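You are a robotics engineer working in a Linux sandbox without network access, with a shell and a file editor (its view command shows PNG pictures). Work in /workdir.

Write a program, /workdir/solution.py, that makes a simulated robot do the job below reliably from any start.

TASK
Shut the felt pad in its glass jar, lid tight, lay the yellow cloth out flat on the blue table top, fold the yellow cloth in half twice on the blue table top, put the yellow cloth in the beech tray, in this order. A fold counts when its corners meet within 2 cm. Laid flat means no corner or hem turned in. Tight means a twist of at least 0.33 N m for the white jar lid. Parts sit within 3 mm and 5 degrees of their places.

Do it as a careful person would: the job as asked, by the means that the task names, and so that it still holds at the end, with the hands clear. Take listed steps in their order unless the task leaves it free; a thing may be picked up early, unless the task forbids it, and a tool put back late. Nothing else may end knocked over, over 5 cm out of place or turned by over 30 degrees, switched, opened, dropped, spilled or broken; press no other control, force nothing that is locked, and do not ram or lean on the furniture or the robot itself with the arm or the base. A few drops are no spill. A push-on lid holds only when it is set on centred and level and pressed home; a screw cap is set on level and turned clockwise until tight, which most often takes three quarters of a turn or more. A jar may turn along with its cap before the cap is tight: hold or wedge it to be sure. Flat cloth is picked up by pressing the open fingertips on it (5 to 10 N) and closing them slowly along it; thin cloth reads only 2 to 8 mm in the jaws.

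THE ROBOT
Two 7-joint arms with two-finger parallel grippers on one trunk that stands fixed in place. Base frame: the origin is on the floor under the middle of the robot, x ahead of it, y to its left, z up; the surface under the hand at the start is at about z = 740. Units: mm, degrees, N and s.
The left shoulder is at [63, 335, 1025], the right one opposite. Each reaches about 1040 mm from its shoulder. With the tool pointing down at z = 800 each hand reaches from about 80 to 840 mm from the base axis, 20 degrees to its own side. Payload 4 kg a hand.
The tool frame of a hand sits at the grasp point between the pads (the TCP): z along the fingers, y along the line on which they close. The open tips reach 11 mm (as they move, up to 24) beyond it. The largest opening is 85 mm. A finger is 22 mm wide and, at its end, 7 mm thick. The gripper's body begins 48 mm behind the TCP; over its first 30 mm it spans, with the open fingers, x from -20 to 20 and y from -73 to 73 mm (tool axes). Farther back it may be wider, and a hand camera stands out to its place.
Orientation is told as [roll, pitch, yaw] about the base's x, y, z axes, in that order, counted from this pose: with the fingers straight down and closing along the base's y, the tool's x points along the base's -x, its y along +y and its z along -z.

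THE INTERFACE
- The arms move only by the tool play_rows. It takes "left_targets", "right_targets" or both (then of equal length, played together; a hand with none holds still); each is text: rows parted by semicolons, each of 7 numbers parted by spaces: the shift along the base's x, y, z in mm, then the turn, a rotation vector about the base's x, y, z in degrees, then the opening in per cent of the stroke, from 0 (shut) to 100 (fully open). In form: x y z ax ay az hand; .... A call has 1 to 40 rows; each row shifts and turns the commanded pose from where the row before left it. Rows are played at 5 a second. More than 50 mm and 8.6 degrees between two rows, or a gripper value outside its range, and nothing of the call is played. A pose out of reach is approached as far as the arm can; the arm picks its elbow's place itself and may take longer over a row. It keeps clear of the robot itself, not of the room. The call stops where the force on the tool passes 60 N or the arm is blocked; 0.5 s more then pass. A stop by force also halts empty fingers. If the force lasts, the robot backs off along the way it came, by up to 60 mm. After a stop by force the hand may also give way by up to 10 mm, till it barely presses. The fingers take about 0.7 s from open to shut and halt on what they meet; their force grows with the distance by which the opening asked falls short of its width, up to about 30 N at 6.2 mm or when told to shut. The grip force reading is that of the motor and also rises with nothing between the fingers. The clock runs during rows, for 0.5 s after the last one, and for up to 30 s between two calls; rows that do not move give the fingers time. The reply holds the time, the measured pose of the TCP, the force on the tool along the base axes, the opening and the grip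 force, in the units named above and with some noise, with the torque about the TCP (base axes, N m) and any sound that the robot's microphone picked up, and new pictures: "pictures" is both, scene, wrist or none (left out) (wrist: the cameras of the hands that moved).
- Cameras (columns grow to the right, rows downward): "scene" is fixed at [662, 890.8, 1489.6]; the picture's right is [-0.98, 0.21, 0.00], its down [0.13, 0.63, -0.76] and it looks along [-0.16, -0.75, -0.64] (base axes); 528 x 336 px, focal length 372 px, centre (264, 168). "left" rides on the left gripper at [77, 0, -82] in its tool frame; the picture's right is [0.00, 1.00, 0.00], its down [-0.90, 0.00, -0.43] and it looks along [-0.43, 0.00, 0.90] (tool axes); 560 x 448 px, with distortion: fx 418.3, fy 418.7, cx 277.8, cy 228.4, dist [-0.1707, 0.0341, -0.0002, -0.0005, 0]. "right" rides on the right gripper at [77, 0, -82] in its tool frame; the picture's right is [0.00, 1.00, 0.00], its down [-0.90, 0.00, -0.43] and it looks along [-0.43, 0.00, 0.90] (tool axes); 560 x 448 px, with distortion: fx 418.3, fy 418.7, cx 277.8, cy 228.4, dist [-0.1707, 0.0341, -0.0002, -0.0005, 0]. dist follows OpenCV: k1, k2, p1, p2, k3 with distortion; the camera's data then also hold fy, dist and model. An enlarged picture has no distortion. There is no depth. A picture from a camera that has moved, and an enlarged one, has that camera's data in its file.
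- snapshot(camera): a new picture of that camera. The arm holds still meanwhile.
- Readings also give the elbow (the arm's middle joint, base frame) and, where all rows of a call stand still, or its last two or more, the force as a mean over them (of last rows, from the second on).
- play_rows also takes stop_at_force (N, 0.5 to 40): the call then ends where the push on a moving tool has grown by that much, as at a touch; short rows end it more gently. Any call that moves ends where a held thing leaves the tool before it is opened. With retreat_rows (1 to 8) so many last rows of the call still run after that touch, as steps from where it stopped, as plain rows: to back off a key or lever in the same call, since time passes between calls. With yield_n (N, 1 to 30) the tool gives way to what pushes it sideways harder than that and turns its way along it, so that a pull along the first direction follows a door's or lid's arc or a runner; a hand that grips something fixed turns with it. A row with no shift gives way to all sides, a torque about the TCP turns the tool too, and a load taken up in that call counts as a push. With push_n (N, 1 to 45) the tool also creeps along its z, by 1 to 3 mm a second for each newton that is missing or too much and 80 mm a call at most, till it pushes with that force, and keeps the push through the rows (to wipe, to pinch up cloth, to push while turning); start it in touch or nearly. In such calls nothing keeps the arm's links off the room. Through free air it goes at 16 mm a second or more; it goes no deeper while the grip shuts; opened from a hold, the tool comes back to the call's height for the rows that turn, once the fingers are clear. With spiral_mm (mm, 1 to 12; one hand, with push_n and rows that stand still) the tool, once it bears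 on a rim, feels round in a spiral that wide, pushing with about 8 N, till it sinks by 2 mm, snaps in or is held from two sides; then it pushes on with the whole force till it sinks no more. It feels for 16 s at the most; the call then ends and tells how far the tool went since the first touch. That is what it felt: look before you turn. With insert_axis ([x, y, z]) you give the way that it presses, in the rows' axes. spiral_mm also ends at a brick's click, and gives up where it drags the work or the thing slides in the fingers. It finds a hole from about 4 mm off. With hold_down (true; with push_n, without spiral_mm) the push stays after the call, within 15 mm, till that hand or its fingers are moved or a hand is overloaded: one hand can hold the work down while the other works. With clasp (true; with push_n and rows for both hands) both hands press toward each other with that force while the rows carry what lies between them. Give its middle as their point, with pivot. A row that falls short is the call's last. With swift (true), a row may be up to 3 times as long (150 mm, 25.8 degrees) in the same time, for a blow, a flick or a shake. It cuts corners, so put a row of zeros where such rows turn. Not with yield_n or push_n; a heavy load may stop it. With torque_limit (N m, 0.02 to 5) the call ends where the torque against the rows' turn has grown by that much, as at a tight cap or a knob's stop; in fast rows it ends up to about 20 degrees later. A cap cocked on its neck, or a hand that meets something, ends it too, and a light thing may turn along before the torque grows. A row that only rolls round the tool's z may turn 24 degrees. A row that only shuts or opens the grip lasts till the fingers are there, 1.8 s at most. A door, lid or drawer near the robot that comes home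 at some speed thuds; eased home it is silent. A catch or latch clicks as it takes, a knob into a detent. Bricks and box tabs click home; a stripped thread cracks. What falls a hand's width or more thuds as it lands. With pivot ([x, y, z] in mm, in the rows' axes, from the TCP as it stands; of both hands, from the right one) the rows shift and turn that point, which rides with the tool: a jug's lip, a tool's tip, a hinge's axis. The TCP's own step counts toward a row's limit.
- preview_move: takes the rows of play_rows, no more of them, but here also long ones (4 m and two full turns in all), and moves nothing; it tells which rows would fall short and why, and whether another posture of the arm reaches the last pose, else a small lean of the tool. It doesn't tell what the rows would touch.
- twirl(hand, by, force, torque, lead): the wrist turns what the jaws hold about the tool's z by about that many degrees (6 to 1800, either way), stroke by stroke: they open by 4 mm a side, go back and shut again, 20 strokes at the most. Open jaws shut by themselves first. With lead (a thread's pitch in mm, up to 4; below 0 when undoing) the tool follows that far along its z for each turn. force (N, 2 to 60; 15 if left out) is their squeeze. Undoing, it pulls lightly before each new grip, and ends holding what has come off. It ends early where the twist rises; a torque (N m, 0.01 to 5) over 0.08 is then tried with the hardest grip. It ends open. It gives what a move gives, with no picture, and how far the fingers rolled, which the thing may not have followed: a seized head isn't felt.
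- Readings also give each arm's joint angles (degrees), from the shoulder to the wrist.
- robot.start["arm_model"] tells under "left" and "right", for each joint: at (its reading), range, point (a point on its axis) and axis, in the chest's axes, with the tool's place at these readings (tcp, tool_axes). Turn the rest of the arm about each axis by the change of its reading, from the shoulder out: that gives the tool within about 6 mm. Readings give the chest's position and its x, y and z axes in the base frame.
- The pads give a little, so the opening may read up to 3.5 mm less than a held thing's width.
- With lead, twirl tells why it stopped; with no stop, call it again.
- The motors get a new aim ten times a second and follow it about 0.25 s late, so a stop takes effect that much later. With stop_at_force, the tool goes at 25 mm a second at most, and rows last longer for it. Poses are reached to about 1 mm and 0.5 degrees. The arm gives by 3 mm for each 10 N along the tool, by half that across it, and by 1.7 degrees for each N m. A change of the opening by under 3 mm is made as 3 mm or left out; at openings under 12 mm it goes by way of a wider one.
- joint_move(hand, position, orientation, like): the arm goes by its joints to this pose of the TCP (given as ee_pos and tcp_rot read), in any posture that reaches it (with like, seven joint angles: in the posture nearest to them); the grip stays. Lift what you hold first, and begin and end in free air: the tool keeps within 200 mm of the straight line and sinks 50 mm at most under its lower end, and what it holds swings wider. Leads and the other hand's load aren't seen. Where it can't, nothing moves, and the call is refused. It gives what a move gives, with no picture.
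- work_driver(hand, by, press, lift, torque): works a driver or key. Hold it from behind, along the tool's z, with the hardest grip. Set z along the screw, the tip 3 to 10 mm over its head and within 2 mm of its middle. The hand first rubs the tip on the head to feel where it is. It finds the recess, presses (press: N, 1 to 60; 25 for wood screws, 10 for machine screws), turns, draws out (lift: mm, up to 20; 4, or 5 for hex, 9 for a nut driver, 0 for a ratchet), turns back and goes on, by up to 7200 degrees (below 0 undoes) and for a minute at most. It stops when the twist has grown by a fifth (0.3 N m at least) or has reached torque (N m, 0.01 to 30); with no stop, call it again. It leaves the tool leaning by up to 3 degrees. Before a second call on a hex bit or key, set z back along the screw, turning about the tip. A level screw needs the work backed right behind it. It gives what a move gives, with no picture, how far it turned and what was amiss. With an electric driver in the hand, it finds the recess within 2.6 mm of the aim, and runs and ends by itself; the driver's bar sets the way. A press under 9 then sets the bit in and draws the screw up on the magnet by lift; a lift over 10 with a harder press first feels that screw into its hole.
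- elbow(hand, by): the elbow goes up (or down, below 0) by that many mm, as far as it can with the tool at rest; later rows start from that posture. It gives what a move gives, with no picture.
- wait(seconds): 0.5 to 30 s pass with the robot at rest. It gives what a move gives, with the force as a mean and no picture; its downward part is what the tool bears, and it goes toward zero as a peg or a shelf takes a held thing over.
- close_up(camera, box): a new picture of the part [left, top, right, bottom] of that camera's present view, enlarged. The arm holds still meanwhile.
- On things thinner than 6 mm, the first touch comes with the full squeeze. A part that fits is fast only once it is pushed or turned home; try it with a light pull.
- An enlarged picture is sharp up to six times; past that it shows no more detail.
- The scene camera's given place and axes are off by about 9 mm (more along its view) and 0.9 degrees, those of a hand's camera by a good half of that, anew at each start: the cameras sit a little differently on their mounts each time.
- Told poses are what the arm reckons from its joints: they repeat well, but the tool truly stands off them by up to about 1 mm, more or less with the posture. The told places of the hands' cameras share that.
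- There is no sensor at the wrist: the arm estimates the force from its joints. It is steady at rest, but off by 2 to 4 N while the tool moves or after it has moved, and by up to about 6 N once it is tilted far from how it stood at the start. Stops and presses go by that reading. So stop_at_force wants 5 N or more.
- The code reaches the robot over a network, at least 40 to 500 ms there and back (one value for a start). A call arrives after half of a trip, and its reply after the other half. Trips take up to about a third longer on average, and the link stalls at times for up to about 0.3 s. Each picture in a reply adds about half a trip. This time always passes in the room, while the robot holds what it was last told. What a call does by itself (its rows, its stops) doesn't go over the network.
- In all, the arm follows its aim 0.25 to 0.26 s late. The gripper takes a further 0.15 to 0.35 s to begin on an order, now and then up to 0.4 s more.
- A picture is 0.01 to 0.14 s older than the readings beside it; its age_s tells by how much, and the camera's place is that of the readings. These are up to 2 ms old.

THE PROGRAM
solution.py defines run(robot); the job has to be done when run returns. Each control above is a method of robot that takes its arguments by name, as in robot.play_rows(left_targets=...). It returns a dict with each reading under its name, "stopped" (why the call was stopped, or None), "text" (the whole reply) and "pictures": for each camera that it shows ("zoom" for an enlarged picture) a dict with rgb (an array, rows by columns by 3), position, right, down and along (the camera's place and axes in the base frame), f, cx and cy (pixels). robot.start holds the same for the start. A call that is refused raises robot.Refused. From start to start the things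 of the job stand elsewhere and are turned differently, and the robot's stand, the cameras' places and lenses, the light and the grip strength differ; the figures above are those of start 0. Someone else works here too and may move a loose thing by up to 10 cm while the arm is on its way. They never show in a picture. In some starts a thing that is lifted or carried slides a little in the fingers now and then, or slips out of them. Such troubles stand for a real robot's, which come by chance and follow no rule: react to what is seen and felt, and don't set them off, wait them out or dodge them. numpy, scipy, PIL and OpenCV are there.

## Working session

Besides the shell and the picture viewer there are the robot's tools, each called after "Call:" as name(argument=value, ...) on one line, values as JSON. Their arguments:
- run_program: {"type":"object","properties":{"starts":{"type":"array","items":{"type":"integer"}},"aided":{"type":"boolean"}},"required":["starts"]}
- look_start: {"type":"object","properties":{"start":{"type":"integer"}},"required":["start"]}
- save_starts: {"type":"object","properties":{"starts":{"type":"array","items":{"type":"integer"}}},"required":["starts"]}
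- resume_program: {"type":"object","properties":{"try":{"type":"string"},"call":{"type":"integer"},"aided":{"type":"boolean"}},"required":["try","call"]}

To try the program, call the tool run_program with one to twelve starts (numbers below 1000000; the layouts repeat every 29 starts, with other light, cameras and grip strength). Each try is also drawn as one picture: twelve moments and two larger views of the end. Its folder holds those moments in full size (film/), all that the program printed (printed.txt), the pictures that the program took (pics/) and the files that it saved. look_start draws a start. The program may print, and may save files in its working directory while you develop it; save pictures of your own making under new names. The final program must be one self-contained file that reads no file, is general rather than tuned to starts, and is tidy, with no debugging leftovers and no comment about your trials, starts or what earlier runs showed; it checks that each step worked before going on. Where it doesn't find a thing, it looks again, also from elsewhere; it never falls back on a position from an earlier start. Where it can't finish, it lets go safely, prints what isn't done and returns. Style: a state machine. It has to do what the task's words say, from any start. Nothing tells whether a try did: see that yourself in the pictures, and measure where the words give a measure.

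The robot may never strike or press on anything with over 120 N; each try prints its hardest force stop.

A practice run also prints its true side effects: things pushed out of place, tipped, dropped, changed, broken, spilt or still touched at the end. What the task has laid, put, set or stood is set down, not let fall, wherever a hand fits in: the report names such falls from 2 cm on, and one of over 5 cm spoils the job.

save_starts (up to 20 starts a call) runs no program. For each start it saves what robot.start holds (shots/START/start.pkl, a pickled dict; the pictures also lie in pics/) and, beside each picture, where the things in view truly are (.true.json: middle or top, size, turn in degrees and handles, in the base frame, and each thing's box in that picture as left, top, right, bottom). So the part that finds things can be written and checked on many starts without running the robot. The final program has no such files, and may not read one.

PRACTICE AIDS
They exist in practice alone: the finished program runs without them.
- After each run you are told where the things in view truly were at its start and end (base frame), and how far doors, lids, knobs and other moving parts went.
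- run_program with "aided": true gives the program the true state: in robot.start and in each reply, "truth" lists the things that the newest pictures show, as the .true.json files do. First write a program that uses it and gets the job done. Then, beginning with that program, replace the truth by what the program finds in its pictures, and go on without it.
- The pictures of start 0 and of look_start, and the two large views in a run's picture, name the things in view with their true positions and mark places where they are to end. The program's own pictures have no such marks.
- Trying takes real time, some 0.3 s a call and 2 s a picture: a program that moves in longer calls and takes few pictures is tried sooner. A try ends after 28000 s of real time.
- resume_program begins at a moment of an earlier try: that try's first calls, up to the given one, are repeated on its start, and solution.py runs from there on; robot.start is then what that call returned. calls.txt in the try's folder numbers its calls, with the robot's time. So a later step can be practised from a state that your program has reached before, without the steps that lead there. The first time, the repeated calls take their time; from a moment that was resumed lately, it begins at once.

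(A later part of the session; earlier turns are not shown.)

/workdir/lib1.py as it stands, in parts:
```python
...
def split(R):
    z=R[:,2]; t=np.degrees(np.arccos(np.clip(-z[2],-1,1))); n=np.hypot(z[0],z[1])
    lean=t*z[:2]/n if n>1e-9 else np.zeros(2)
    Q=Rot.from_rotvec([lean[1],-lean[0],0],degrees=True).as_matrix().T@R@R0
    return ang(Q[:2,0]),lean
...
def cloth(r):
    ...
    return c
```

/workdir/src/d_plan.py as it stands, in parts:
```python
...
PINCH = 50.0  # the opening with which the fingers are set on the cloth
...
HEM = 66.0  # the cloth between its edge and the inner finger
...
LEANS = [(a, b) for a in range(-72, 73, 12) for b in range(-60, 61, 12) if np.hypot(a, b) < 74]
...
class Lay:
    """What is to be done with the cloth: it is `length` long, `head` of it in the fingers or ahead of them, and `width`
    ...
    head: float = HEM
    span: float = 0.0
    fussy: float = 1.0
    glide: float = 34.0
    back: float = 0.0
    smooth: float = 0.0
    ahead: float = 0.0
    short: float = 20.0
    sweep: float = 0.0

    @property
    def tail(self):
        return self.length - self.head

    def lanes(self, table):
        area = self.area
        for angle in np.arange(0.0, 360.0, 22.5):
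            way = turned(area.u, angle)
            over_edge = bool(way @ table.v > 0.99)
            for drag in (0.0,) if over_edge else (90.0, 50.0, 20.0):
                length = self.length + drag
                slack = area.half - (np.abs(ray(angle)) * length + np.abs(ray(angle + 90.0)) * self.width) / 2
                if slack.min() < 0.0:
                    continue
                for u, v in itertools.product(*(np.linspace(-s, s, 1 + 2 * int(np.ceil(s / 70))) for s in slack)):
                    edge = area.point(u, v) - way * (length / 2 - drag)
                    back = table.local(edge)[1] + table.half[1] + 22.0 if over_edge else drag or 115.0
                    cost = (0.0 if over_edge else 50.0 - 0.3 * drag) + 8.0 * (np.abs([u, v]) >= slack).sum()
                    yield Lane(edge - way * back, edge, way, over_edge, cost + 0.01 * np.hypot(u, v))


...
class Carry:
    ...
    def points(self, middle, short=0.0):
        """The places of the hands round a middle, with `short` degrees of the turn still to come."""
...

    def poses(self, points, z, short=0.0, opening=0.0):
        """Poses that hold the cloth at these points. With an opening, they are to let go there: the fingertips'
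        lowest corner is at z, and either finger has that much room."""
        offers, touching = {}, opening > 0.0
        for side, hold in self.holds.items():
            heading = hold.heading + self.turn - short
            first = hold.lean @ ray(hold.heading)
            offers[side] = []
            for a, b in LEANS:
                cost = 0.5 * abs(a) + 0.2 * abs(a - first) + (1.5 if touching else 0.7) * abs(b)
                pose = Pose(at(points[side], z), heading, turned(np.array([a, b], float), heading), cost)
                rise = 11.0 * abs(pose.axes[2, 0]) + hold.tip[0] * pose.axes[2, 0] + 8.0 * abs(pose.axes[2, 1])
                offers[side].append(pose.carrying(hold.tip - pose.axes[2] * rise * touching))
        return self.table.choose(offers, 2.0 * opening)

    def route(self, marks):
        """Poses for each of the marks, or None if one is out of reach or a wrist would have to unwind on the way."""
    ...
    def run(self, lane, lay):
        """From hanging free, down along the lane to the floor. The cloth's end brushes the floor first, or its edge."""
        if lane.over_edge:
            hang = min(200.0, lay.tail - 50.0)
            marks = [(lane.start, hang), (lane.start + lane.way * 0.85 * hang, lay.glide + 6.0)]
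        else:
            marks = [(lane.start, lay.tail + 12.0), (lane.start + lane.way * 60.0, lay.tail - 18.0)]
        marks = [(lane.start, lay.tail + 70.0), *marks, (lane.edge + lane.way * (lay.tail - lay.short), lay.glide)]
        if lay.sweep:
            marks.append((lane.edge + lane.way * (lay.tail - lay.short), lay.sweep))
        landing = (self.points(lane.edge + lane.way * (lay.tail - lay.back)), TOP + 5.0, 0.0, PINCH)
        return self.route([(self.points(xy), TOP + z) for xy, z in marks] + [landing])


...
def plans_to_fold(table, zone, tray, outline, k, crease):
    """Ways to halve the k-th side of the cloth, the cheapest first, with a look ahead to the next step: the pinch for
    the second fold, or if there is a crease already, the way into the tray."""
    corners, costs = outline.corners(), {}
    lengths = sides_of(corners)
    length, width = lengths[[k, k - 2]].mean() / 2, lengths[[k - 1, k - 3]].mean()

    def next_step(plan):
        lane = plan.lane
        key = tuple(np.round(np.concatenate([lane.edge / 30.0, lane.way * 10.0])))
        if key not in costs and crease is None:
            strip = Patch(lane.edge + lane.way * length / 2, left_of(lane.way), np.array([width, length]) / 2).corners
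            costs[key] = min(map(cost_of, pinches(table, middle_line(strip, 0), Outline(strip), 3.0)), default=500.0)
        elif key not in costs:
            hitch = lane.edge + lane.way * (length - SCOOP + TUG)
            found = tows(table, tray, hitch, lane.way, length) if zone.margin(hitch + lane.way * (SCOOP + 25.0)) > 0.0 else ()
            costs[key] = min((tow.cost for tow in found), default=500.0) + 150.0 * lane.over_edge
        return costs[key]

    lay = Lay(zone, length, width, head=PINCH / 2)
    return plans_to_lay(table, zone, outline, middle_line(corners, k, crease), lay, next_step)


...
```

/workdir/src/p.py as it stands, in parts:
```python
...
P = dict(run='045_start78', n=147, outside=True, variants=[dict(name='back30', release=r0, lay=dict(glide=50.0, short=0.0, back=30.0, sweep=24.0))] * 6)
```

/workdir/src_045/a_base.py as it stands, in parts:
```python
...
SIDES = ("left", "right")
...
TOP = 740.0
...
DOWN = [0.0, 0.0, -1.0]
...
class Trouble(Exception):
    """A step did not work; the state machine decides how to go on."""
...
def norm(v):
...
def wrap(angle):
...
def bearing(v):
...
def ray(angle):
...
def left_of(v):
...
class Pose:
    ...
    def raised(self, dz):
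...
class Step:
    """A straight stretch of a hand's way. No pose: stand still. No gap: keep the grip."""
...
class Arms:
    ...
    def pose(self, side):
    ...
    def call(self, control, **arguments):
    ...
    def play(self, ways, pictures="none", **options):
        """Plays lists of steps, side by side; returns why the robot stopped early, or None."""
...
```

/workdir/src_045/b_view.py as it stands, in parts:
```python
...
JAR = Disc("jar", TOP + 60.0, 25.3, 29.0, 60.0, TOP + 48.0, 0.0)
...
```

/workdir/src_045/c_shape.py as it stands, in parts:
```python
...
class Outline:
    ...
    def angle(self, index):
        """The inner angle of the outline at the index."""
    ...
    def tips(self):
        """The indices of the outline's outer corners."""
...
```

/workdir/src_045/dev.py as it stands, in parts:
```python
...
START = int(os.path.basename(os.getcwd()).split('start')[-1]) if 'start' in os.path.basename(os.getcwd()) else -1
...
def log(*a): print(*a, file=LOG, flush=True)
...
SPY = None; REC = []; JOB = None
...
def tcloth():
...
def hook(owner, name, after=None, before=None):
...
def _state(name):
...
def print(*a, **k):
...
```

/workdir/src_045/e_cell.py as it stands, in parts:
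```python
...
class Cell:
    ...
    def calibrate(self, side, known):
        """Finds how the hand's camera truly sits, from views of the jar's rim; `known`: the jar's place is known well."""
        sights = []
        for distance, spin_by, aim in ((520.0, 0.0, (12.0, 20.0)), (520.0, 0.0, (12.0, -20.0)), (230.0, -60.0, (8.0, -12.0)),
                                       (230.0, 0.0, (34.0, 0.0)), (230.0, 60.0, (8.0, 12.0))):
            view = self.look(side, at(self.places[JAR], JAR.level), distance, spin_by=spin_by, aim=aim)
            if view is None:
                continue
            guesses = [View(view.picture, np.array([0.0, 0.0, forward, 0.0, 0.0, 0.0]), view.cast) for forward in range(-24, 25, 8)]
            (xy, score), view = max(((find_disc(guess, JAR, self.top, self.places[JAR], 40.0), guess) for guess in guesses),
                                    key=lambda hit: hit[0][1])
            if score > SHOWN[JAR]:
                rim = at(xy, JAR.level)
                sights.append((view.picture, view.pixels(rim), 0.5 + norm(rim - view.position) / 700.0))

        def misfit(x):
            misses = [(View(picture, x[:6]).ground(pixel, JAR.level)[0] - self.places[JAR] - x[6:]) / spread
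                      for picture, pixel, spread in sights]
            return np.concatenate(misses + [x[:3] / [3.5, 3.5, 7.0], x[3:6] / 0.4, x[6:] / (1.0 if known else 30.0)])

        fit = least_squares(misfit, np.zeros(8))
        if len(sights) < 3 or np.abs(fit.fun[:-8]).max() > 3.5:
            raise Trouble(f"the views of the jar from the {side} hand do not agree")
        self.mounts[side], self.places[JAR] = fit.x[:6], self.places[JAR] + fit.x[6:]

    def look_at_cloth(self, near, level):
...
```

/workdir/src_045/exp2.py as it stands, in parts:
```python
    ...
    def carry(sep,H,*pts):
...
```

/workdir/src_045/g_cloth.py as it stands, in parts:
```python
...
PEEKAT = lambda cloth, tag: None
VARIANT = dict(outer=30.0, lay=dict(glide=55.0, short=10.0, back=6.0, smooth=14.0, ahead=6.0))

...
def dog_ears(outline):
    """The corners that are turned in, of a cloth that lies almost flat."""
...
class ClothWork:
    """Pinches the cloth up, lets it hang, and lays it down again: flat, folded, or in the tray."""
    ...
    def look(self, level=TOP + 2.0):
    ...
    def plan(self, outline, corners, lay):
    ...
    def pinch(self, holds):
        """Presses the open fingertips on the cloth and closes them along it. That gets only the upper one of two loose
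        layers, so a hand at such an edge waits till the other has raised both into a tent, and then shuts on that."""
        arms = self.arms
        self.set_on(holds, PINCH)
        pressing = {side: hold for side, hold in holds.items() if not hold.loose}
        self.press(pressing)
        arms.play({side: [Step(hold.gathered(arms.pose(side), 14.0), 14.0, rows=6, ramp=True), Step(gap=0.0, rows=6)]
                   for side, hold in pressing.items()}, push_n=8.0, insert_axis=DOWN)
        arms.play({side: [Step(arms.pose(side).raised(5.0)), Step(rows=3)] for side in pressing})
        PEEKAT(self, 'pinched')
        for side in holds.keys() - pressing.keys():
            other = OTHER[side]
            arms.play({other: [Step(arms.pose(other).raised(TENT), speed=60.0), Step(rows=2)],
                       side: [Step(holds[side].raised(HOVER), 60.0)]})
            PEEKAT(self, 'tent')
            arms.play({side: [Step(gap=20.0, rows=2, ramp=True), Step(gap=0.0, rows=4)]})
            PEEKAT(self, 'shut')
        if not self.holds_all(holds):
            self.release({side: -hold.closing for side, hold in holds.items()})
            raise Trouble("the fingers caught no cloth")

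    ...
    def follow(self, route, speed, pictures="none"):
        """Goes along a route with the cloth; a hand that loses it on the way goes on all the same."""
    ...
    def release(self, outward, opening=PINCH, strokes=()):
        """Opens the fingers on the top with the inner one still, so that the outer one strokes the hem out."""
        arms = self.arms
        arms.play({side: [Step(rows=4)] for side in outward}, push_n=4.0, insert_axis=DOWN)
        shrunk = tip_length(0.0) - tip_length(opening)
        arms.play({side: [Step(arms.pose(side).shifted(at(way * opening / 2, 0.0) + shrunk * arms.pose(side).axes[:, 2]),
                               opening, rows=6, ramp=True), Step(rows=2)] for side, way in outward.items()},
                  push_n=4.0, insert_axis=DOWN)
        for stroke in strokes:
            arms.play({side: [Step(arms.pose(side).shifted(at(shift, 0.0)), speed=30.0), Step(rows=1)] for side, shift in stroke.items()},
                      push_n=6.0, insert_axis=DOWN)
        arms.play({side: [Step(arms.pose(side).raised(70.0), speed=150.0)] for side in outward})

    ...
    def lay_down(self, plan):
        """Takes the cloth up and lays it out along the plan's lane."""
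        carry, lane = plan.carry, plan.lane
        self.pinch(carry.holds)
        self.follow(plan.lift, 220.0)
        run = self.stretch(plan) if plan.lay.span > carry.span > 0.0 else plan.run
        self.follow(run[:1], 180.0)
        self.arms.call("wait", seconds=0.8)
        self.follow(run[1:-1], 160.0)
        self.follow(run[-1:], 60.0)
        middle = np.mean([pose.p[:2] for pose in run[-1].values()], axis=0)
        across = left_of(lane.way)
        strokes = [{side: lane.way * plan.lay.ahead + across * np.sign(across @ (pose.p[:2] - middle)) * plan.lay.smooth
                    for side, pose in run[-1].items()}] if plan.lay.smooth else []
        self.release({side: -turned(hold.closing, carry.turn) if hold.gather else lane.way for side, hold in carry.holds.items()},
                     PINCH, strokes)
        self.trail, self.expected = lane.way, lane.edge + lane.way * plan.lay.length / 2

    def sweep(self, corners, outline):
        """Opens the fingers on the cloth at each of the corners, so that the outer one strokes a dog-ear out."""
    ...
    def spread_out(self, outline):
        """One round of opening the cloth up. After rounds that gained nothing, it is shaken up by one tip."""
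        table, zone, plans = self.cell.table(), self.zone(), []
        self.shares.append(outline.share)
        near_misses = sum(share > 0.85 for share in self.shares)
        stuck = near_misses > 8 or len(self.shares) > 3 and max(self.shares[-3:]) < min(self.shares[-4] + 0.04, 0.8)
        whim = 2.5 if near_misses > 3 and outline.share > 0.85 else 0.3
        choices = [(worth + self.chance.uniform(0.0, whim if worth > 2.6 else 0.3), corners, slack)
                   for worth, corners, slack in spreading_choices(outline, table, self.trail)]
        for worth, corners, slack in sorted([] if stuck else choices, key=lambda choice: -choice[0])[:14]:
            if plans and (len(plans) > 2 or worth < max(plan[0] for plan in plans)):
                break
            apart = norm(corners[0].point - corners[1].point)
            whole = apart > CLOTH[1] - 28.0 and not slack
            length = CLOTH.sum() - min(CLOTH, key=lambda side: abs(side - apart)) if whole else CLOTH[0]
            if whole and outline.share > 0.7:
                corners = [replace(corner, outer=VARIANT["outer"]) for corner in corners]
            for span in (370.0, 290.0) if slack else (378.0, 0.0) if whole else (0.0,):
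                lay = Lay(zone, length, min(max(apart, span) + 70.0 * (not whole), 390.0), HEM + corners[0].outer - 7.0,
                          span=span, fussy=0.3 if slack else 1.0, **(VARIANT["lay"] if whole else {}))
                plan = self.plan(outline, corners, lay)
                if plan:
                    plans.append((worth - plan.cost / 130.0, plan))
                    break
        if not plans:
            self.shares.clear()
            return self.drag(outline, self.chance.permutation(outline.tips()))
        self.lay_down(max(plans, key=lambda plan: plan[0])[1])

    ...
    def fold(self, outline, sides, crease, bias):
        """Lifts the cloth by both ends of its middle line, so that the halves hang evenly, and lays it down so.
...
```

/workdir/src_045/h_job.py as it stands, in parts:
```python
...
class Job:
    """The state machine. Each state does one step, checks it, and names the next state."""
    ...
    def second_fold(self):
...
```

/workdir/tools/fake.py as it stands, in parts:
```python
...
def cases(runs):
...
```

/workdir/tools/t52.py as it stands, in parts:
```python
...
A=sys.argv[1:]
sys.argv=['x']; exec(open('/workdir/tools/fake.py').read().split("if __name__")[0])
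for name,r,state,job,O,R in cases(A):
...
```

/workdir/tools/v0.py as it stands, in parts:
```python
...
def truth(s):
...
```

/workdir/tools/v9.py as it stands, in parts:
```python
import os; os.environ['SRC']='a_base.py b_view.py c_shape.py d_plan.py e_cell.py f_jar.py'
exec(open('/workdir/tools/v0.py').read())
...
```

```bash
cd /workdir && python - <<'EOF'
import sys; sys.path.insert(0,'/workdir/tools'); from ed import *
sub('d_plan.py','''        marks = [(lane.start, lay.tail + 70.0), *marks, (lane.edge + lane.way * (lay.tail - lay.short), lay.glide)]
        if lay.sweep:
            marks.append((lane.edge + lane.way * (lay.tail - lay.short), lay.sweep))
        landing = (self.points(lane.edge + lane.way * (lay.tail - lay.back)), TOP + 5.0, 0.0, PINCH)
        return self.route([(self.points(xy), TOP + z) for xy, z in marks] + [landing])
''','''        marks = [(self.points(xy), TOP + z) for xy, z in [(lane.start, lay.tail + 70.0), *marks]]
        marks.append((self.points(lane.edge + lane.way * (lay.tail - lay.short)), TOP + lay.glide, 0.0, 0.0, lay.pitch))
        end = self.points(lane.edge + lane.way * (lay.tail - lay.back))
        if lay.pitch:
            marks.append((end, TOP + 5.0, 0.0, 1.0, lay.pitch))
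        return self.route(marks + [(end, TOP + 5.0, 0.0, PINCH)])
''')
sub('d_plan.py','''            marks = [(lane.start, lay.tail + 12.0), (lane.start + lane.way * 60.0, lay.tail - 18.0)]
''','''            graze = max(60.0, norm(lane.edge - lane.start) - 30.0) if lay.graze else 60.0
            marks = [(lane.start, lay.tail + 12.0 + lay.graze), (lane.start + lane.way * graze, lay.tail - 18.0 + lay.graze)]
''')
sub('d_plan.py','''    sweep: float = 0.0
''','''    pitch: float = 0.0
    graze: float = 0.0
    drags: tuple = (90.0, 50.0, 20.0)
''')
sub('d_plan.py','for drag in (0.0,) if over_edge else (90.0, 50.0, 20.0):','for drag in (0.0,) if over_edge else self.drags:')
sub('d_plan.py','cost = (0.0 if over_edge else 50.0 - 0.3 * drag)','cost = (0.0 if over_edge else 23.0 + 0.3 * (self.drags[0] - drag))')
sub('d_plan.py','def poses(self, points, z, short=0.0, opening=0.0):','def poses(self, points, z, short=0.0, opening=0.0, pitch=0.0):')
sub('d_plan.py','''            offers[side] = []
            for a, b in LEANS:
                cost = 0.5 * abs(a) + 0.2 * abs(a - first) + (1.5 if touching else 0.7) * abs(b)
''','''            outward = -pitch * np.sign(hold.closing @ left_of(ray(hold.heading)))
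            offers[side] = []
            for a, b in LEANS:
                cost = 0.5 * abs(a) + 0.2 * abs(a - first) + (1.5 if touching else 0.7) * abs(b - outward)
''')
sub('d_plan.py','''    lay = Lay(zone, length, width, head=PINCH / 2)
''','''    lay = Lay(zone, length, width, head=PINCH / 2, **(VARIANT["fold2"] if crease is not None else {}))
''')
sub('g_cloth.py','VARIANT = dict(outer=30.0, lay=dict(glide=55.0, short=10.0, back=6.0, smooth=14.0, ahead=6.0))','VARIANT = dict(corner={}, lay=dict(glide=55.0, short=10.0, back=6.0, smooth=14.0, ahead=6.0), fold2={})')
sub('g_cloth.py','''            if whole and outline.share > 0.7:
                corners = [replace(corner, outer=VARIANT["outer"]) for corner in corners]
''','''            if whole and outline.share > 0.7:
                corners = [replace(corner, **VARIANT["corner"]) for corner in corners]
''')
sub('g_cloth.py','''14.0, rows=6, ramp=True), Step(gap=0.0, rows=6)]
                   for side, hold in pressing.items()}, push_n=8.0, insert_axis=DOWN)
        arms.play({side: [Step(arms.pose(side).raised(5.0)), Step(rows=3)] for side in pressing})
''','''14.0, rows=6, ramp=True), Step(rows=2)]
                   for side, hold in pressing.items()}, push_n=8.0, insert_axis=DOWN)
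        arms.play({side: [Step(gap=0.0, rows=4), Step(arms.pose(side).raised(5.0)), Step(rows=2)] for side in pressing})
''')
sub('g_cloth.py','''        self.arms.call("wait", seconds=0.8)
        self.follow(run[1:-1], 160.0)
        self.follow(run[-1:], 60.0)
''','''        self.arms.call("wait", seconds=0.8)
        PEEKAT(self, 'hung')
        if plan.lay.graze:
            self.follow(run[1:3], 100.0)
            PEEKAT(self, 'grazed')
        self.follow(run[3 if plan.lay.graze else 1:4], 160.0)
        PEEKAT(self, 'glide')
        self.follow(run[4:], 60.0)
        PEEKAT(self, 'landed')
''')
sub('g_cloth.py','''        for stroke in strokes:
''','''        PEEKAT(self, 'opened')
        for stroke in strokes:
''')
EOF
cat > src/exp12.py <<'EOF'

RNG = np.random.default_rng(START)
A_ = dict(glide=45.0, short=16.0, back=0.0, smooth=12.0, ahead=6.0)
VARS = [dict(name='o7p36', corner=dict(outer=7.0), lay=dict(A_, pitch=36.0)),
        dict(name='o14p36', corner=dict(outer=14.0), lay=dict(A_, pitch=36.0)),
        dict(name='o14p0', corner=dict(outer=14.0), lay=dict(A_, glide=55.0, short=10.0, back=6.0)),
        dict(name='o12a90', corner=dict(outer=12.0, angle=90.0, inset=12.0), lay=dict(A_, pitch=24.0))]
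VARS[3]['corner'].update(outer=10.0)
FOLD2 = [dict(graze=8.0, drags=(180.0, 140.0, 100.0)), dict(graze=0.1, drags=(90.0, 50.0))]
VARIANT['fold2'] = FOLD2[START % 3 == 0]
T_FOLD, T_END = 800, 960
STOP = lambda name, clock: name == 'stow' or name == 'flatten' and (clock > T_END or MODE.get('folded'))
MODE = {}
def PEEKAT(c, tag):
    if tag not in MODE.get('tags', ()): return
    ims = [SPY.snapshot(camera=s)['pictures'][s]['rgb'][:, :, ::-1] for s in SIDES]
    cv2.imwrite(f'my_{SPY.n:03d}_{tag}_{MODE["name"]}.png', np.vstack(ims)); log('   now', tag, tcloth())
def kinds(O):
    q = np.array(SPY.truth['yellow cloth']['own_corners'], float); out = []; tips = O.tips()
    for p in q:
        dt = np.linalg.norm(O.points[tips] - p[:2], axis=1)
        out.append('ok' if dt.min() < 8 and abs(O.angle(tips[dt.argmin()]) - 90) < 25 else 'up' if p[2] >= 745 else 'under')
    return q, out
_choices = spreading_choices
def spreading_choices(outline, table, trail):
    q, kind = kinds(outline)
    for worth, corners, slack in _choices(outline, table, trail):
        good = sum(k == 'ok' and norm(p[:2] - c.point) < 15 for c in corners for p, k in zip(q, kind))
        yield worth + (1.5 * good if worth > 2.4 and outline.share > 0.75 else 0), corners, slack
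def _flatten(job):
    c = job.cloth; O = c.look(); log('  KINDS', kinds(O)[1])
    if SPY.clock > T_FOLD and O.share > 0.96:
        MODE.update(tags=(), name='f1')
        if c.fold(O, (0, 1), None, bias=3.0):
            MODE.update(tags=('hung', 'grazed', 'glide'), name='f2', folded=True); return 'second_fold'
    if dog_ears(O) and 'up' in kinds(O)[1] and not job.swept:
        job.swept = True; MODE.update(tags=()); c.sweep(dog_ears(O), O); return 'flatten'
    job.swept = False; c.shares = c.shares[-3:] if O.share < 0.85 else []
    V = VARS[RNG.integers(len(VARS))]
    if O.share <= 0.7: V = VARS[0]
    VARIANT.update(V); MODE.update(tags=('glide', 'landed', 'opened') if O.share > 0.8 else (), name=V['name'])
    c.spread_out(O)
    return 'flatten'
Job.flatten = _flatten; hook(Job, 'flatten', before=_state('flatten'))
hook(Job, 'tug', before=lambda job: MODE.update(tags=()))
EOF
tools/b.sh dev.py exp12.py; cat tools/t52.py; cat src/f_jar.py | sed -n 1,140p
```

```text
2155 solution.py
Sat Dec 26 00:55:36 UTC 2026
import sys
A=sys.argv[1:]
sys.argv=['x']; exec(open('/workdir/tools/fake.py').read().split("if __name__")[0])
for name,r,state,job,O,R in cases(A):
    if not (state in('stow','second_fold','tug') or O.share>0.99): continue
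    t=time.time(); P=[]; f=job.cloth.lay_down; job.cloth.lay_down=lambda p:(P.append(p),f(p)); job.cloth.look=lambda *a:O; job.cell.look_at_tray=lambda:0
    if state=='flatten' and not is_flat(O) and not dog_ears(O): continue
    if state=='stow' and '043' in name: print('tug',job.tug())
    try: nxt=getattr(job,state)()
    except Trouble as e: nxt='TROUBLE '+str(e)
    T=job.cell.top
    print(name,r['n'],state,f'{O.share:.2f}','->',nxt,[f'{p.carry.span:.0f}/{p.lay.span:.0f} c{p.cost:.0f} t{p.carry.turn:.0f} w{wrap(bearing(p.lane.way)-bearing(T.u)):.0f} e{T.local(p.lane.edge).round()} drag{norm(p.lane.edge-p.lane.start):.0f}' for p in P],f'{time.time()-t:.1f}s')


# ---------------------------------------------------------------- the jar

ON_RIM = TOP + 76.0  # the TCP's level when the lid that it holds sits level on the jar
ON_LID = TOP + 73.0  # and for gripping the lid once it is screwed down


class JarWork:
    """One hand, the worker, moves the round things; the other holds the jar while its lid is tightened."""

    def __init__(self, cell):
        self.cell, self.arms = cell, cell.arms
        self.hand = cell.nearer(np.mean(list(cell.places.values()), axis=0))

    def grips(self, disc, xy, tilts, z=None):
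        """The best pose for the worker on a round thing at xy, leaning only about the line on which the fingers close."""
        way = azimuth(self.hand, xy)
        offers = [Pose(at(xy, (z or disc.grip) + 11.0 * abs(ray(tilt)[1]) * (disc is LID)), way + spin_by,
                       ray(way + spin_by) * tilt, 3.0 * abs(tilt) + abs(spin_by) / 30.0)
                  for spin_by in range(-135, 136, 15) for tilt in tilts]
        return self.cell.table((disc,), cloth=True).first(self.hand, offers, opening(disc))

    def take(self, disc, tilts=(0.0,)):
        """Grips the thing, after a last look from just above it."""
        cell, side = self.cell, self.hand
        for _ in range(4):
            pose = self.grips(disc, cell.places[disc], tilts)
            if pose is None or not cell.travel({side: pose.raised(95.0)}, pictures="wrist"):
                raise Trouble(f"the {disc.name} can't be gripped where it is")
            if cell.spot(disc, cell.view(side)) > 8.0:
                continue
            pose = replace(pose, p=at(cell.places[disc], pose.p[2]))
            self.arms.go({side: [Step(pose.raised(TOP + disc.height + 28.0 - pose.p[2]), opening(disc), rows=3), Step(rows=2)]},
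                         pictures="wrist")
            if cell.spot(disc, cell.view(side)) < 7.0:
                break
        else:
            raise Trouble(f"the {disc.name} does not keep still")
        if self.arms.play({side: [Step(pose, speed=100.0)]}, stop_at_force=8.0) or self.arms.pose(side).p[2] > pose.p[2] + 2.5:
            raise Trouble(f"the fingers met something on the way to the {disc.name}")
        self.arms.play({side: [Step(gap=disc.squeeze, rows=5, ramp=True), Step(rows=2)]})
        self.check_hold(disc)

    def check_hold(self, disc):
        if not disc.squeeze + 1.0 < self.arms.gap(self.hand) < 2.0 * disc.radius + 4.0 or (
                self.arms.gap(self.hand) < 1.5 * disc.radius):
            raise Trouble(f"the {disc.name} is not in the fingers")

    def heights(self, disc, points):
        """How far the thing has to be lifted at each of the points to clear the others."""
        things = self.cell.table((disc,), cloth=True).things
        near = cdist(points, things[:, :2]) < things[:, 3] + disc.radius + 22.0
        return np.where(near, things[:, 2] - TOP + 14.0, 8.0).max(1, initial=8.0)

    def carry(self, disc, goal, pictures="none"):
        """Takes the held thing to the goal, no higher than it has to be."""
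        side, start = self.hand, self.arms.pose(self.hand)
        parts = np.linspace(0.0, 1.0, 2 + int(norm(goal.p[:2] - start.p[:2]) / 22.0))
        points = start.p[:2] + parts[:, None] * (goal.p[:2] - start.p[:2])
        lifts = ndimage.maximum_filter1d(self.heights(disc, points), 3)
        steps = []
        for part, xy, lift in zip(parts, points, lifts):
            heading = azimuth(side, xy) + spin(side, start) + part * (spin(side, goal) - spin(side, start))
            steps.append(Step(Pose(at(xy, start.p[2] + lift), heading, turned(start.lean, heading - start.heading)), speed=150.0))
        self.arms.go({side: steps + [Step(goal, speed=150.0), Step(rows=2)]}, pictures=pictures)
        self.check_hold(disc)

    def set_down(self, disc, xy):
        """Carries the held thing to xy and stands it on the top."""
        side, held = self.hand, self.arms.pose(self.hand)
        goal = self.grips(disc, xy, (held.lean @ ray(held.heading),))
        if goal is None:
            raise Trouble(f"the {disc.name} can't be set down")
        self.carry(disc, goal.raised(8.0))
        self.arms.play({side: [Step(goal.raised(-1.5), speed=60.0)]}, stop_at_force=6.0)
        self.cell.places[disc] = xy
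        self.release(disc)

    def release(self, disc):
        self.arms.play({self.hand: [Step(gap=opening(disc), rows=5, ramp=True), Step(rows=1),
                                    Step(self.arms.pose(self.hand).raised(95.0), speed=150.0)]})

    def spots(self, disc, wish):
        """Free places on the top for the thing, in the order of the wish, and of the way there being low and short."""
        cell, here = self.cell, self.cell.places[disc]
        things = cell.table((disc,), cloth=True).things
        spots = cell.top.grid(20.0, -disc.radius - 10.0).reshape(-1, 2)
        room = (cdist(spots, things[:, :2]) - things[:, 3]).min(1, initial=500.0) - disc.radius
        spots = spots[(room > 28.0) & np.array([cell.tray.margin(xy) < 0.0 for xy in spots])]
        climbs = [self.heights(disc, np.linspace(here, xy, 12)[2:]).max() for xy in spots]
        return spots[np.argsort([wish(xy) + 0.3 * norm(xy - here) + 4.0 * climb for xy, climb in zip(spots, climbs)])]

    def move(self, disc, fits, wish=lambda xy: 0.0):
        """Moves the thing to the best free place that fits. Tells whether there was one."""
        pose = self.grips(disc, self.cell.places[disc], TILTS)
        if pose is None:
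            return False
        tilt = pose.lean @ ray(pose.heading)
        xy = next((xy for xy in self.spots(disc, wish) if fits(xy) and self.grips(disc, xy, (tilt,))), None)
        if xy is None:
            return False
        self.take(disc, (tilt,))
        self.set_down(disc, xy)
        return True

    def fetch(self, disc):
        """Brings the thing to where it can be gripped from straight above, if it isn't there. Tells whether it is now."""
        def upright(xy):
            return self.grips(disc, xy, (0.0,)) is not None

        return upright(self.cell.places[disc]) or self.move(disc, upright, lambda xy: 8.0 * strain(self.hand, xy))

    def holding(self, xy):
        """Poses for tightening a jar at xy: the worker's on the lid, and the other hand's round the glass; or None."""
        holder, way = OTHER[self.hand], azimuth(OTHER[self.hand], xy)
        if strain(self.hand, xy) > 6.0 or strain(holder, xy) > 66.0 or self.cell.top.local(xy)[1] > self.cell.top.half[1] - 135.0:
            return None
        table = self.cell.table(tuple(self.cell.places), cloth=True)
        for off in (0.0, 12.0, -12.0, 24.0, -24.0, 36.0, -36.0, 48.0, -48.0):
            heading = way + off
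            hold = Pose(at(xy - 6.0 * ray(heading), TOP + 32.0), heading, ray(heading) * 71.0)
            turns = [Pose(at(xy, ON_LID), heading + k) for k in (-24.0, 0.0, 24.0)]
            way_in = [hold, hold.shifted(-35.0 * hold.axes[:, 2]), backed_off(hold), backed_off(hold).raised(110.0)]
            (holds, low), (_, high) = table.possible(holder, way_in, STROKE), table.possible(self.hand, turns, STROKE)
            if len(holds) == len(way_in) and len(high) == len(turns) and arm_gaps(low, high, tips=False).min() > 0.0:
                return turns[1], hold
        return None

    def stand_jar(self, jar):
        """Sees to it that the jar stands where both hands can work on it. Tells whether it does."""
        return bool(self.holding(self.cell.places[jar])) or self.move(jar, self.holding)

    def bring_over_jar(self, disc, z, spin_by):
        """Carries the held thing to just short of the jar, looks where that stands, and returns the pose over it."""
        cell, side = self.cell, self.hand
        way = azimuth(side, cell.places[JAR])
        offers = [Pose(at(cell.places[JAR] - 85.0 * ray(way + turn), disc.grip + 16.0), way + turn, cost=abs(turn - spin_by))
                  for turn in range(-135, 136, 15)]
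        table = cell.table((disc,), cloth=True)
```

```bash
cd /workdir && cat tools/fake.py | head -70; cat tools/lp.py; ls runs/045_start73/pics | head -40 | tr '\n' ' '
```

```text
# a purely kinematic stand-in for the robot, for smoke tests of the planner on recorded outlines
import os,sys,pickle,time,glob,re
os.chdir('/tmp'); src=open('/workdir/solution.py').read(); exec(src.split('# ================================================================ dev only')[0])
exec(src[src.index('def plain(x)'):src.index('STATES = {}')])
np.set_printoptions(precision=1,suppress=True,linewidth=200)
class Fake:
    Refused=KeyError
    def __init__(s): s.P={}; s.g={h:85. for h in SIDES}; s.n=0; s.pv=0; s.start={}
    def reply(s):
        r=dict(stopped=None,text='',pictures={})
        for h in SIDES:
            p,A=s.P[h]; r[h+'_ee_pos']=p; r[h+'_tcp_rot']=Rotation.from_matrix(A@np.diag([-1.,1,-1])).as_euler('xyz',degrees=True)
            r[h+'_finger_gap']=max(s.g[h],2.5); r[h+'_contact_force']=[0,0,8.]; r[h+'_joint angles']=postures(h,[Pose.of(p,A)])[1][0]
        return r
    def play_rows(s,**k):
        s.n+=1
        for h in SIDES:
            for row in k.get(h+'_targets','').split(';'):
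                if row.strip():
                    x=np.array(row.split(),float); assert norm(x[:3])<50.01 and norm(x[3:6])<8.6,x
                    s.P[h]=(s.P[h][0]+x[:3],Rotation.from_rotvec(x[3:6],degrees=True).as_matrix()@s.P[h][1]); s.g[h]=x[6]*.85
        return s.reply()
    def preview_move(s,**k):
        s.pv+=1
        for t in k.values():
            x=np.array([r.split() for r in t.split(';')],float); s.most=np.maximum(getattr(s,'most',0),[len(x),np.linalg.norm(x[:,:3],axis=1).sum(),np.linalg.norm(x[:,3:6],axis=1).sum()])
        return dict(text='every row is in reach',stopped=None)
    def wait(s,**k): return s.reply()
def cases(runs):
    for d in sorted(sum([glob.glob(f'/workdir/runs/{a}*' if 'start' not in a else f'/workdir/runs/{a}') for a in runs],[])):
        if not os.path.exists(d+'/rec.pkl'): continue
        S=pickle.load(open(d+'/states.pkl','rb'))
        for r in pickle.load(open(d+'/rec.pkl','rb')):
            if r['kind']!='look': continue
            st=fancy(S[max(n for n in S if n<=r['n'])]); R=Fake(); job=Job(R)
            vars(job.cell).update(st['cell']); vars(job.cloth).update(st['cloth']); vars(job).update(st['job'])
            R.P={h:(job.cell.top.rest(h).p,job.cell.top.rest(h).axes) for h in SIDES}; job.cell.arms.reply=R.reply()
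            O=Outline(r['points']); job.cell.outline=O
            yield d.split('/')[-1],r,st['state'],job,O,R
if __name__=='__main__':
    for name,r,state,job,O,R in cases(sys.argv[1:]):
        t=time.time(); P=[]; f=job.cloth.lay_down; job.cloth.lay_down=lambda p:(P.append(p),f(p)); job.cloth.look=lambda *a:O; job.cell.look_at_tray=lambda:0
        try: nxt=getattr(job,state)()
        except Trouble as e: nxt='TROUBLE '+str(e)
        print(name,r['n'],state,f'{O.share:.2f}','->',nxt,[f'{p.carry.span:.0f}/{p.lay.span:.0f} c{p.cost:.0f} w{wrap(bearing(p.lane.way)-bearing(job.cell.top.u)):.0f}' for p in P],f'{time.time()-t:.1f}s',getattr(R,'most',None))
import json,glob,os,sys
from PIL import Image
def lp(f):
    f=f[:-4] if f.endswith('.png') else f
    d=json.load(open(f+'.json')); d['rgb']=np.array(Image.open(f+'.png').convert('RGB')); return d
def lview(f,mount=np.zeros(6)):
    p=lp(f); c=View(p).colour_cast(); c=View(p,cast=c).colour_cast() if c is not None else (0,0); return View(p,mount,c)
def lstate(run,n=None):
    S=pickle.load(open(f'/workdir/runs/{run}/states.pkl','rb')); return fancy(S[n if n is not None else max(S)])
000_left.json 000_left.png 000_right.json 000_right.png 000_scene.json 000_scene.png 005_scene.json 005_scene.png 007_left.json 007_left.png 010_left.json 010_left.png 012_left.json 012_left.png 015_left.json 015_left.png 018_left.json 018_left.png 020_left.json 020_left.png 023_left.json 023_left.png 026_left.json 026_left.png 028_left.json 028_left.png 030_left.json 030_left.png 039_left.json 039_left.png 039_right.json 039_right.png 042_right.json 042_right.png 044_right.json 044_right.png 049_left.json 049_left.png 049_right.json 049_right.png 
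```

```bash
cd /workdir && cat > tools/t59.py <<'EOF'
import sys
A=sys.argv[1:]
sys.argv=['x']; exec(open('/workdir/tools/fake.py').read().split("if __name__")[0])
START=0; s=open('/workdir/src/exp12.py').read(); exec(s[:s.index('T_FOLD')])
seen=set()
for name,r,state,job,O,R in cases(A):
    if state=='flatten' and (O.share<0.88 or name in seen) or state not in('flatten','second_fold'): continue
    if state=='flatten': seen.add(name)
    for V in (VARS if state=='flatten' else FOLD2):
        if state=='flatten': VARIANT.update(V)
        else: VARIANT['fold2']=V
        t=time.time(); P=[]; job.cloth.lay_down=lambda p:(P.append(p),ClothWork.lay_down(job.cloth,p)); job.cloth.look=lambda *a:O; job.cloth.shares=[]; size,cr=job.cloth.size,job.cloth.crease
        try: job.cloth.spread_out(O) if state=='flatten' else job.second_fold()
        except Trouble as e: print('TROUBLE',e)
        job.cloth.size,job.cloth.crease=size,cr; T=job.cell.top
        print(name,V.get('name',V.get('graze')),[f'{p.carry.span:.0f} c{p.cost:.0f} t{p.carry.turn:.0f} w{wrap(bearing(p.lane.way)-bearing(T.u)):.0f} drag{norm(p.lane.edge-p.lane.start):.0f} '+' '.join(str([int(x.lean@left_of(ray(x.heading))) for x in m.values()]) for m in p.run[3:]) for p in P],f'{time.time()-t:.1f}s')
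EOF
timeout 500 python tools/t59.py 045_start78 045_start82 045_start76 045_start80; python tools/mont.py out/m.png 3 500 runs/045_start73/pics/0{39,42,44}_right.png
```

```text
045_start76 o7p36 ['295 c86 t2 w-90 drag20 [0, 0] [0, 0]'] 1.4s
045_start76 o14p36 ['283 c147 t1 w90 drag68 [35, -36] [35, -36] [0, 0]'] 2.4s
045_start76 o14p0 ['295 c86 t2 w-90 drag20 [0, 0] [0, 0]'] 3.1s
045_start76 o12a90 ['233 c71 t1 w90 drag68 [24, 24] [24, 24] [0, 0]'] 1.2s
045_start78 o7p36 ['347 c36 t2 w-90 drag50 [36, 36] [36, 36] [0, 0]'] 0.4s
045_start78 o14p36 ['349 c0 t3 w90 drag81 [36, 36] [36, 36] [0, 0]'] 0.4s
045_start78 o14p0 ['346 c36 t2 w-90 drag50 [0, 0] [0, 0]'] 0.3s
045_start78 o12a90 ['254 c19 t2 w90 drag81 [24, 24] [24, 24] [0, 0]'] 0.7s
045_start78 8.0 ['156 c65 t-1 w0 drag180 [0, 0] [0, 0]'] 1.9s
045_start78 0.1 ['156 c55 t22 w22 drag90 [0, 0] [0, 0]'] 2.2s
045_start80 o7p36 ['336 c132 t1 w0 drag50 [-36, 36] [-36, 36] [0, 0]'] 3.2s
045_start80 o14p36 ['357 c156 t1 w-180 drag50 [36, 36] [36, 36] [0, 0]'] 2.3s
045_start80 o14p0 ['335 c132 t1 w0 drag50 [0, 0] [0, 0]'] 3.0s
045_start80 o12a90 ['273 c199 t-5 w-180 drag50 [0, 24] [12, 24] [0, 0]'] 2.2s
045_start82 o7p36 ['328 c156 t0 w-180 drag50 [36, 36] [36, 36] [0, 0]'] 2.4s
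045_start82 o14p36 ['349 c115 t0 w0 drag50 [-35, -12] [-35, -24] [0, 0]'] 3.7s
045_start82 o14p0 ['328 c155 t0 w-180 drag50 [0, 12] [0, 0]'] 2.2s
045_start82 o12a90 ['267 c160 t2 w0 drag50 [24, 24] [24, 24] [12, 0]'] 2.9s
045_start82 8.0 ['151 c168 t16 w22 drag100 [0, 0] [0, 0]'] 1.9s
045_start82 0.1 ['151 c142 t16 w22 drag90 [0, 0] [0, 0]'] 1.9s
```

View /workdir/out/m.png

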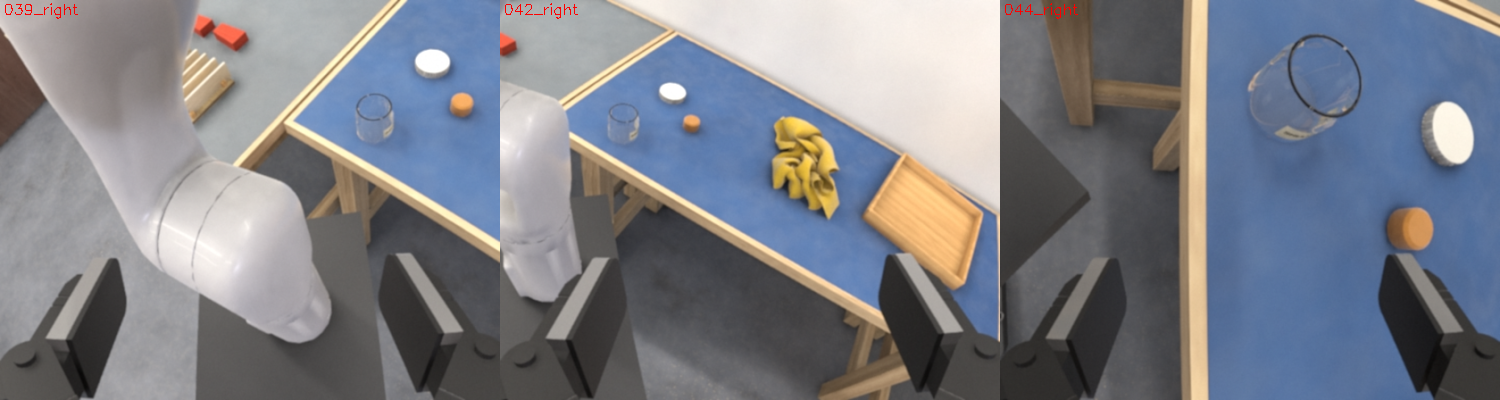

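```bash
cd /workdir && python - <<'EOF'
import sys; sys.path.insert(0,'/workdir/tools'); from ed import *
sub('g_cloth.py','HEM + corners[0].outer - 7.0,','corners[0].outer + (HEM - 7.0) * ray(corners[0].angle * whole)[0],')
sub('exp12.py',"VARS[3]['corner'].update(outer=10.0)","VARS[3]['corner'].update(outer=12.0, inset=13.0)")
sub('e_cell.py','''        if len(sights) < 3 or np.abs(fit.fun[:-8]).max() > 3.5:
            raise Trouble(f"the views of the jar from the {side} hand do not agree")
        self.mounts[side], self.places[JAR] = fit.x[:6], self.places[JAR] + fit.x[6:]
''','''        if len(sights) >= (2 if known else 3) and np.abs(fit.fun[:-8]).max() < 3.5:
            self.mounts[side], self.places[JAR] = fit.x[:6], self.places[JAR] + fit.x[6:]
        elif not known:
            raise Trouble(f"the views of the jar from the {side} hand do not agree")
''')
EOF
tools/b.sh dev.py exp12.py
```

```text
2156 solution.py
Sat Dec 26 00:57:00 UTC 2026
```

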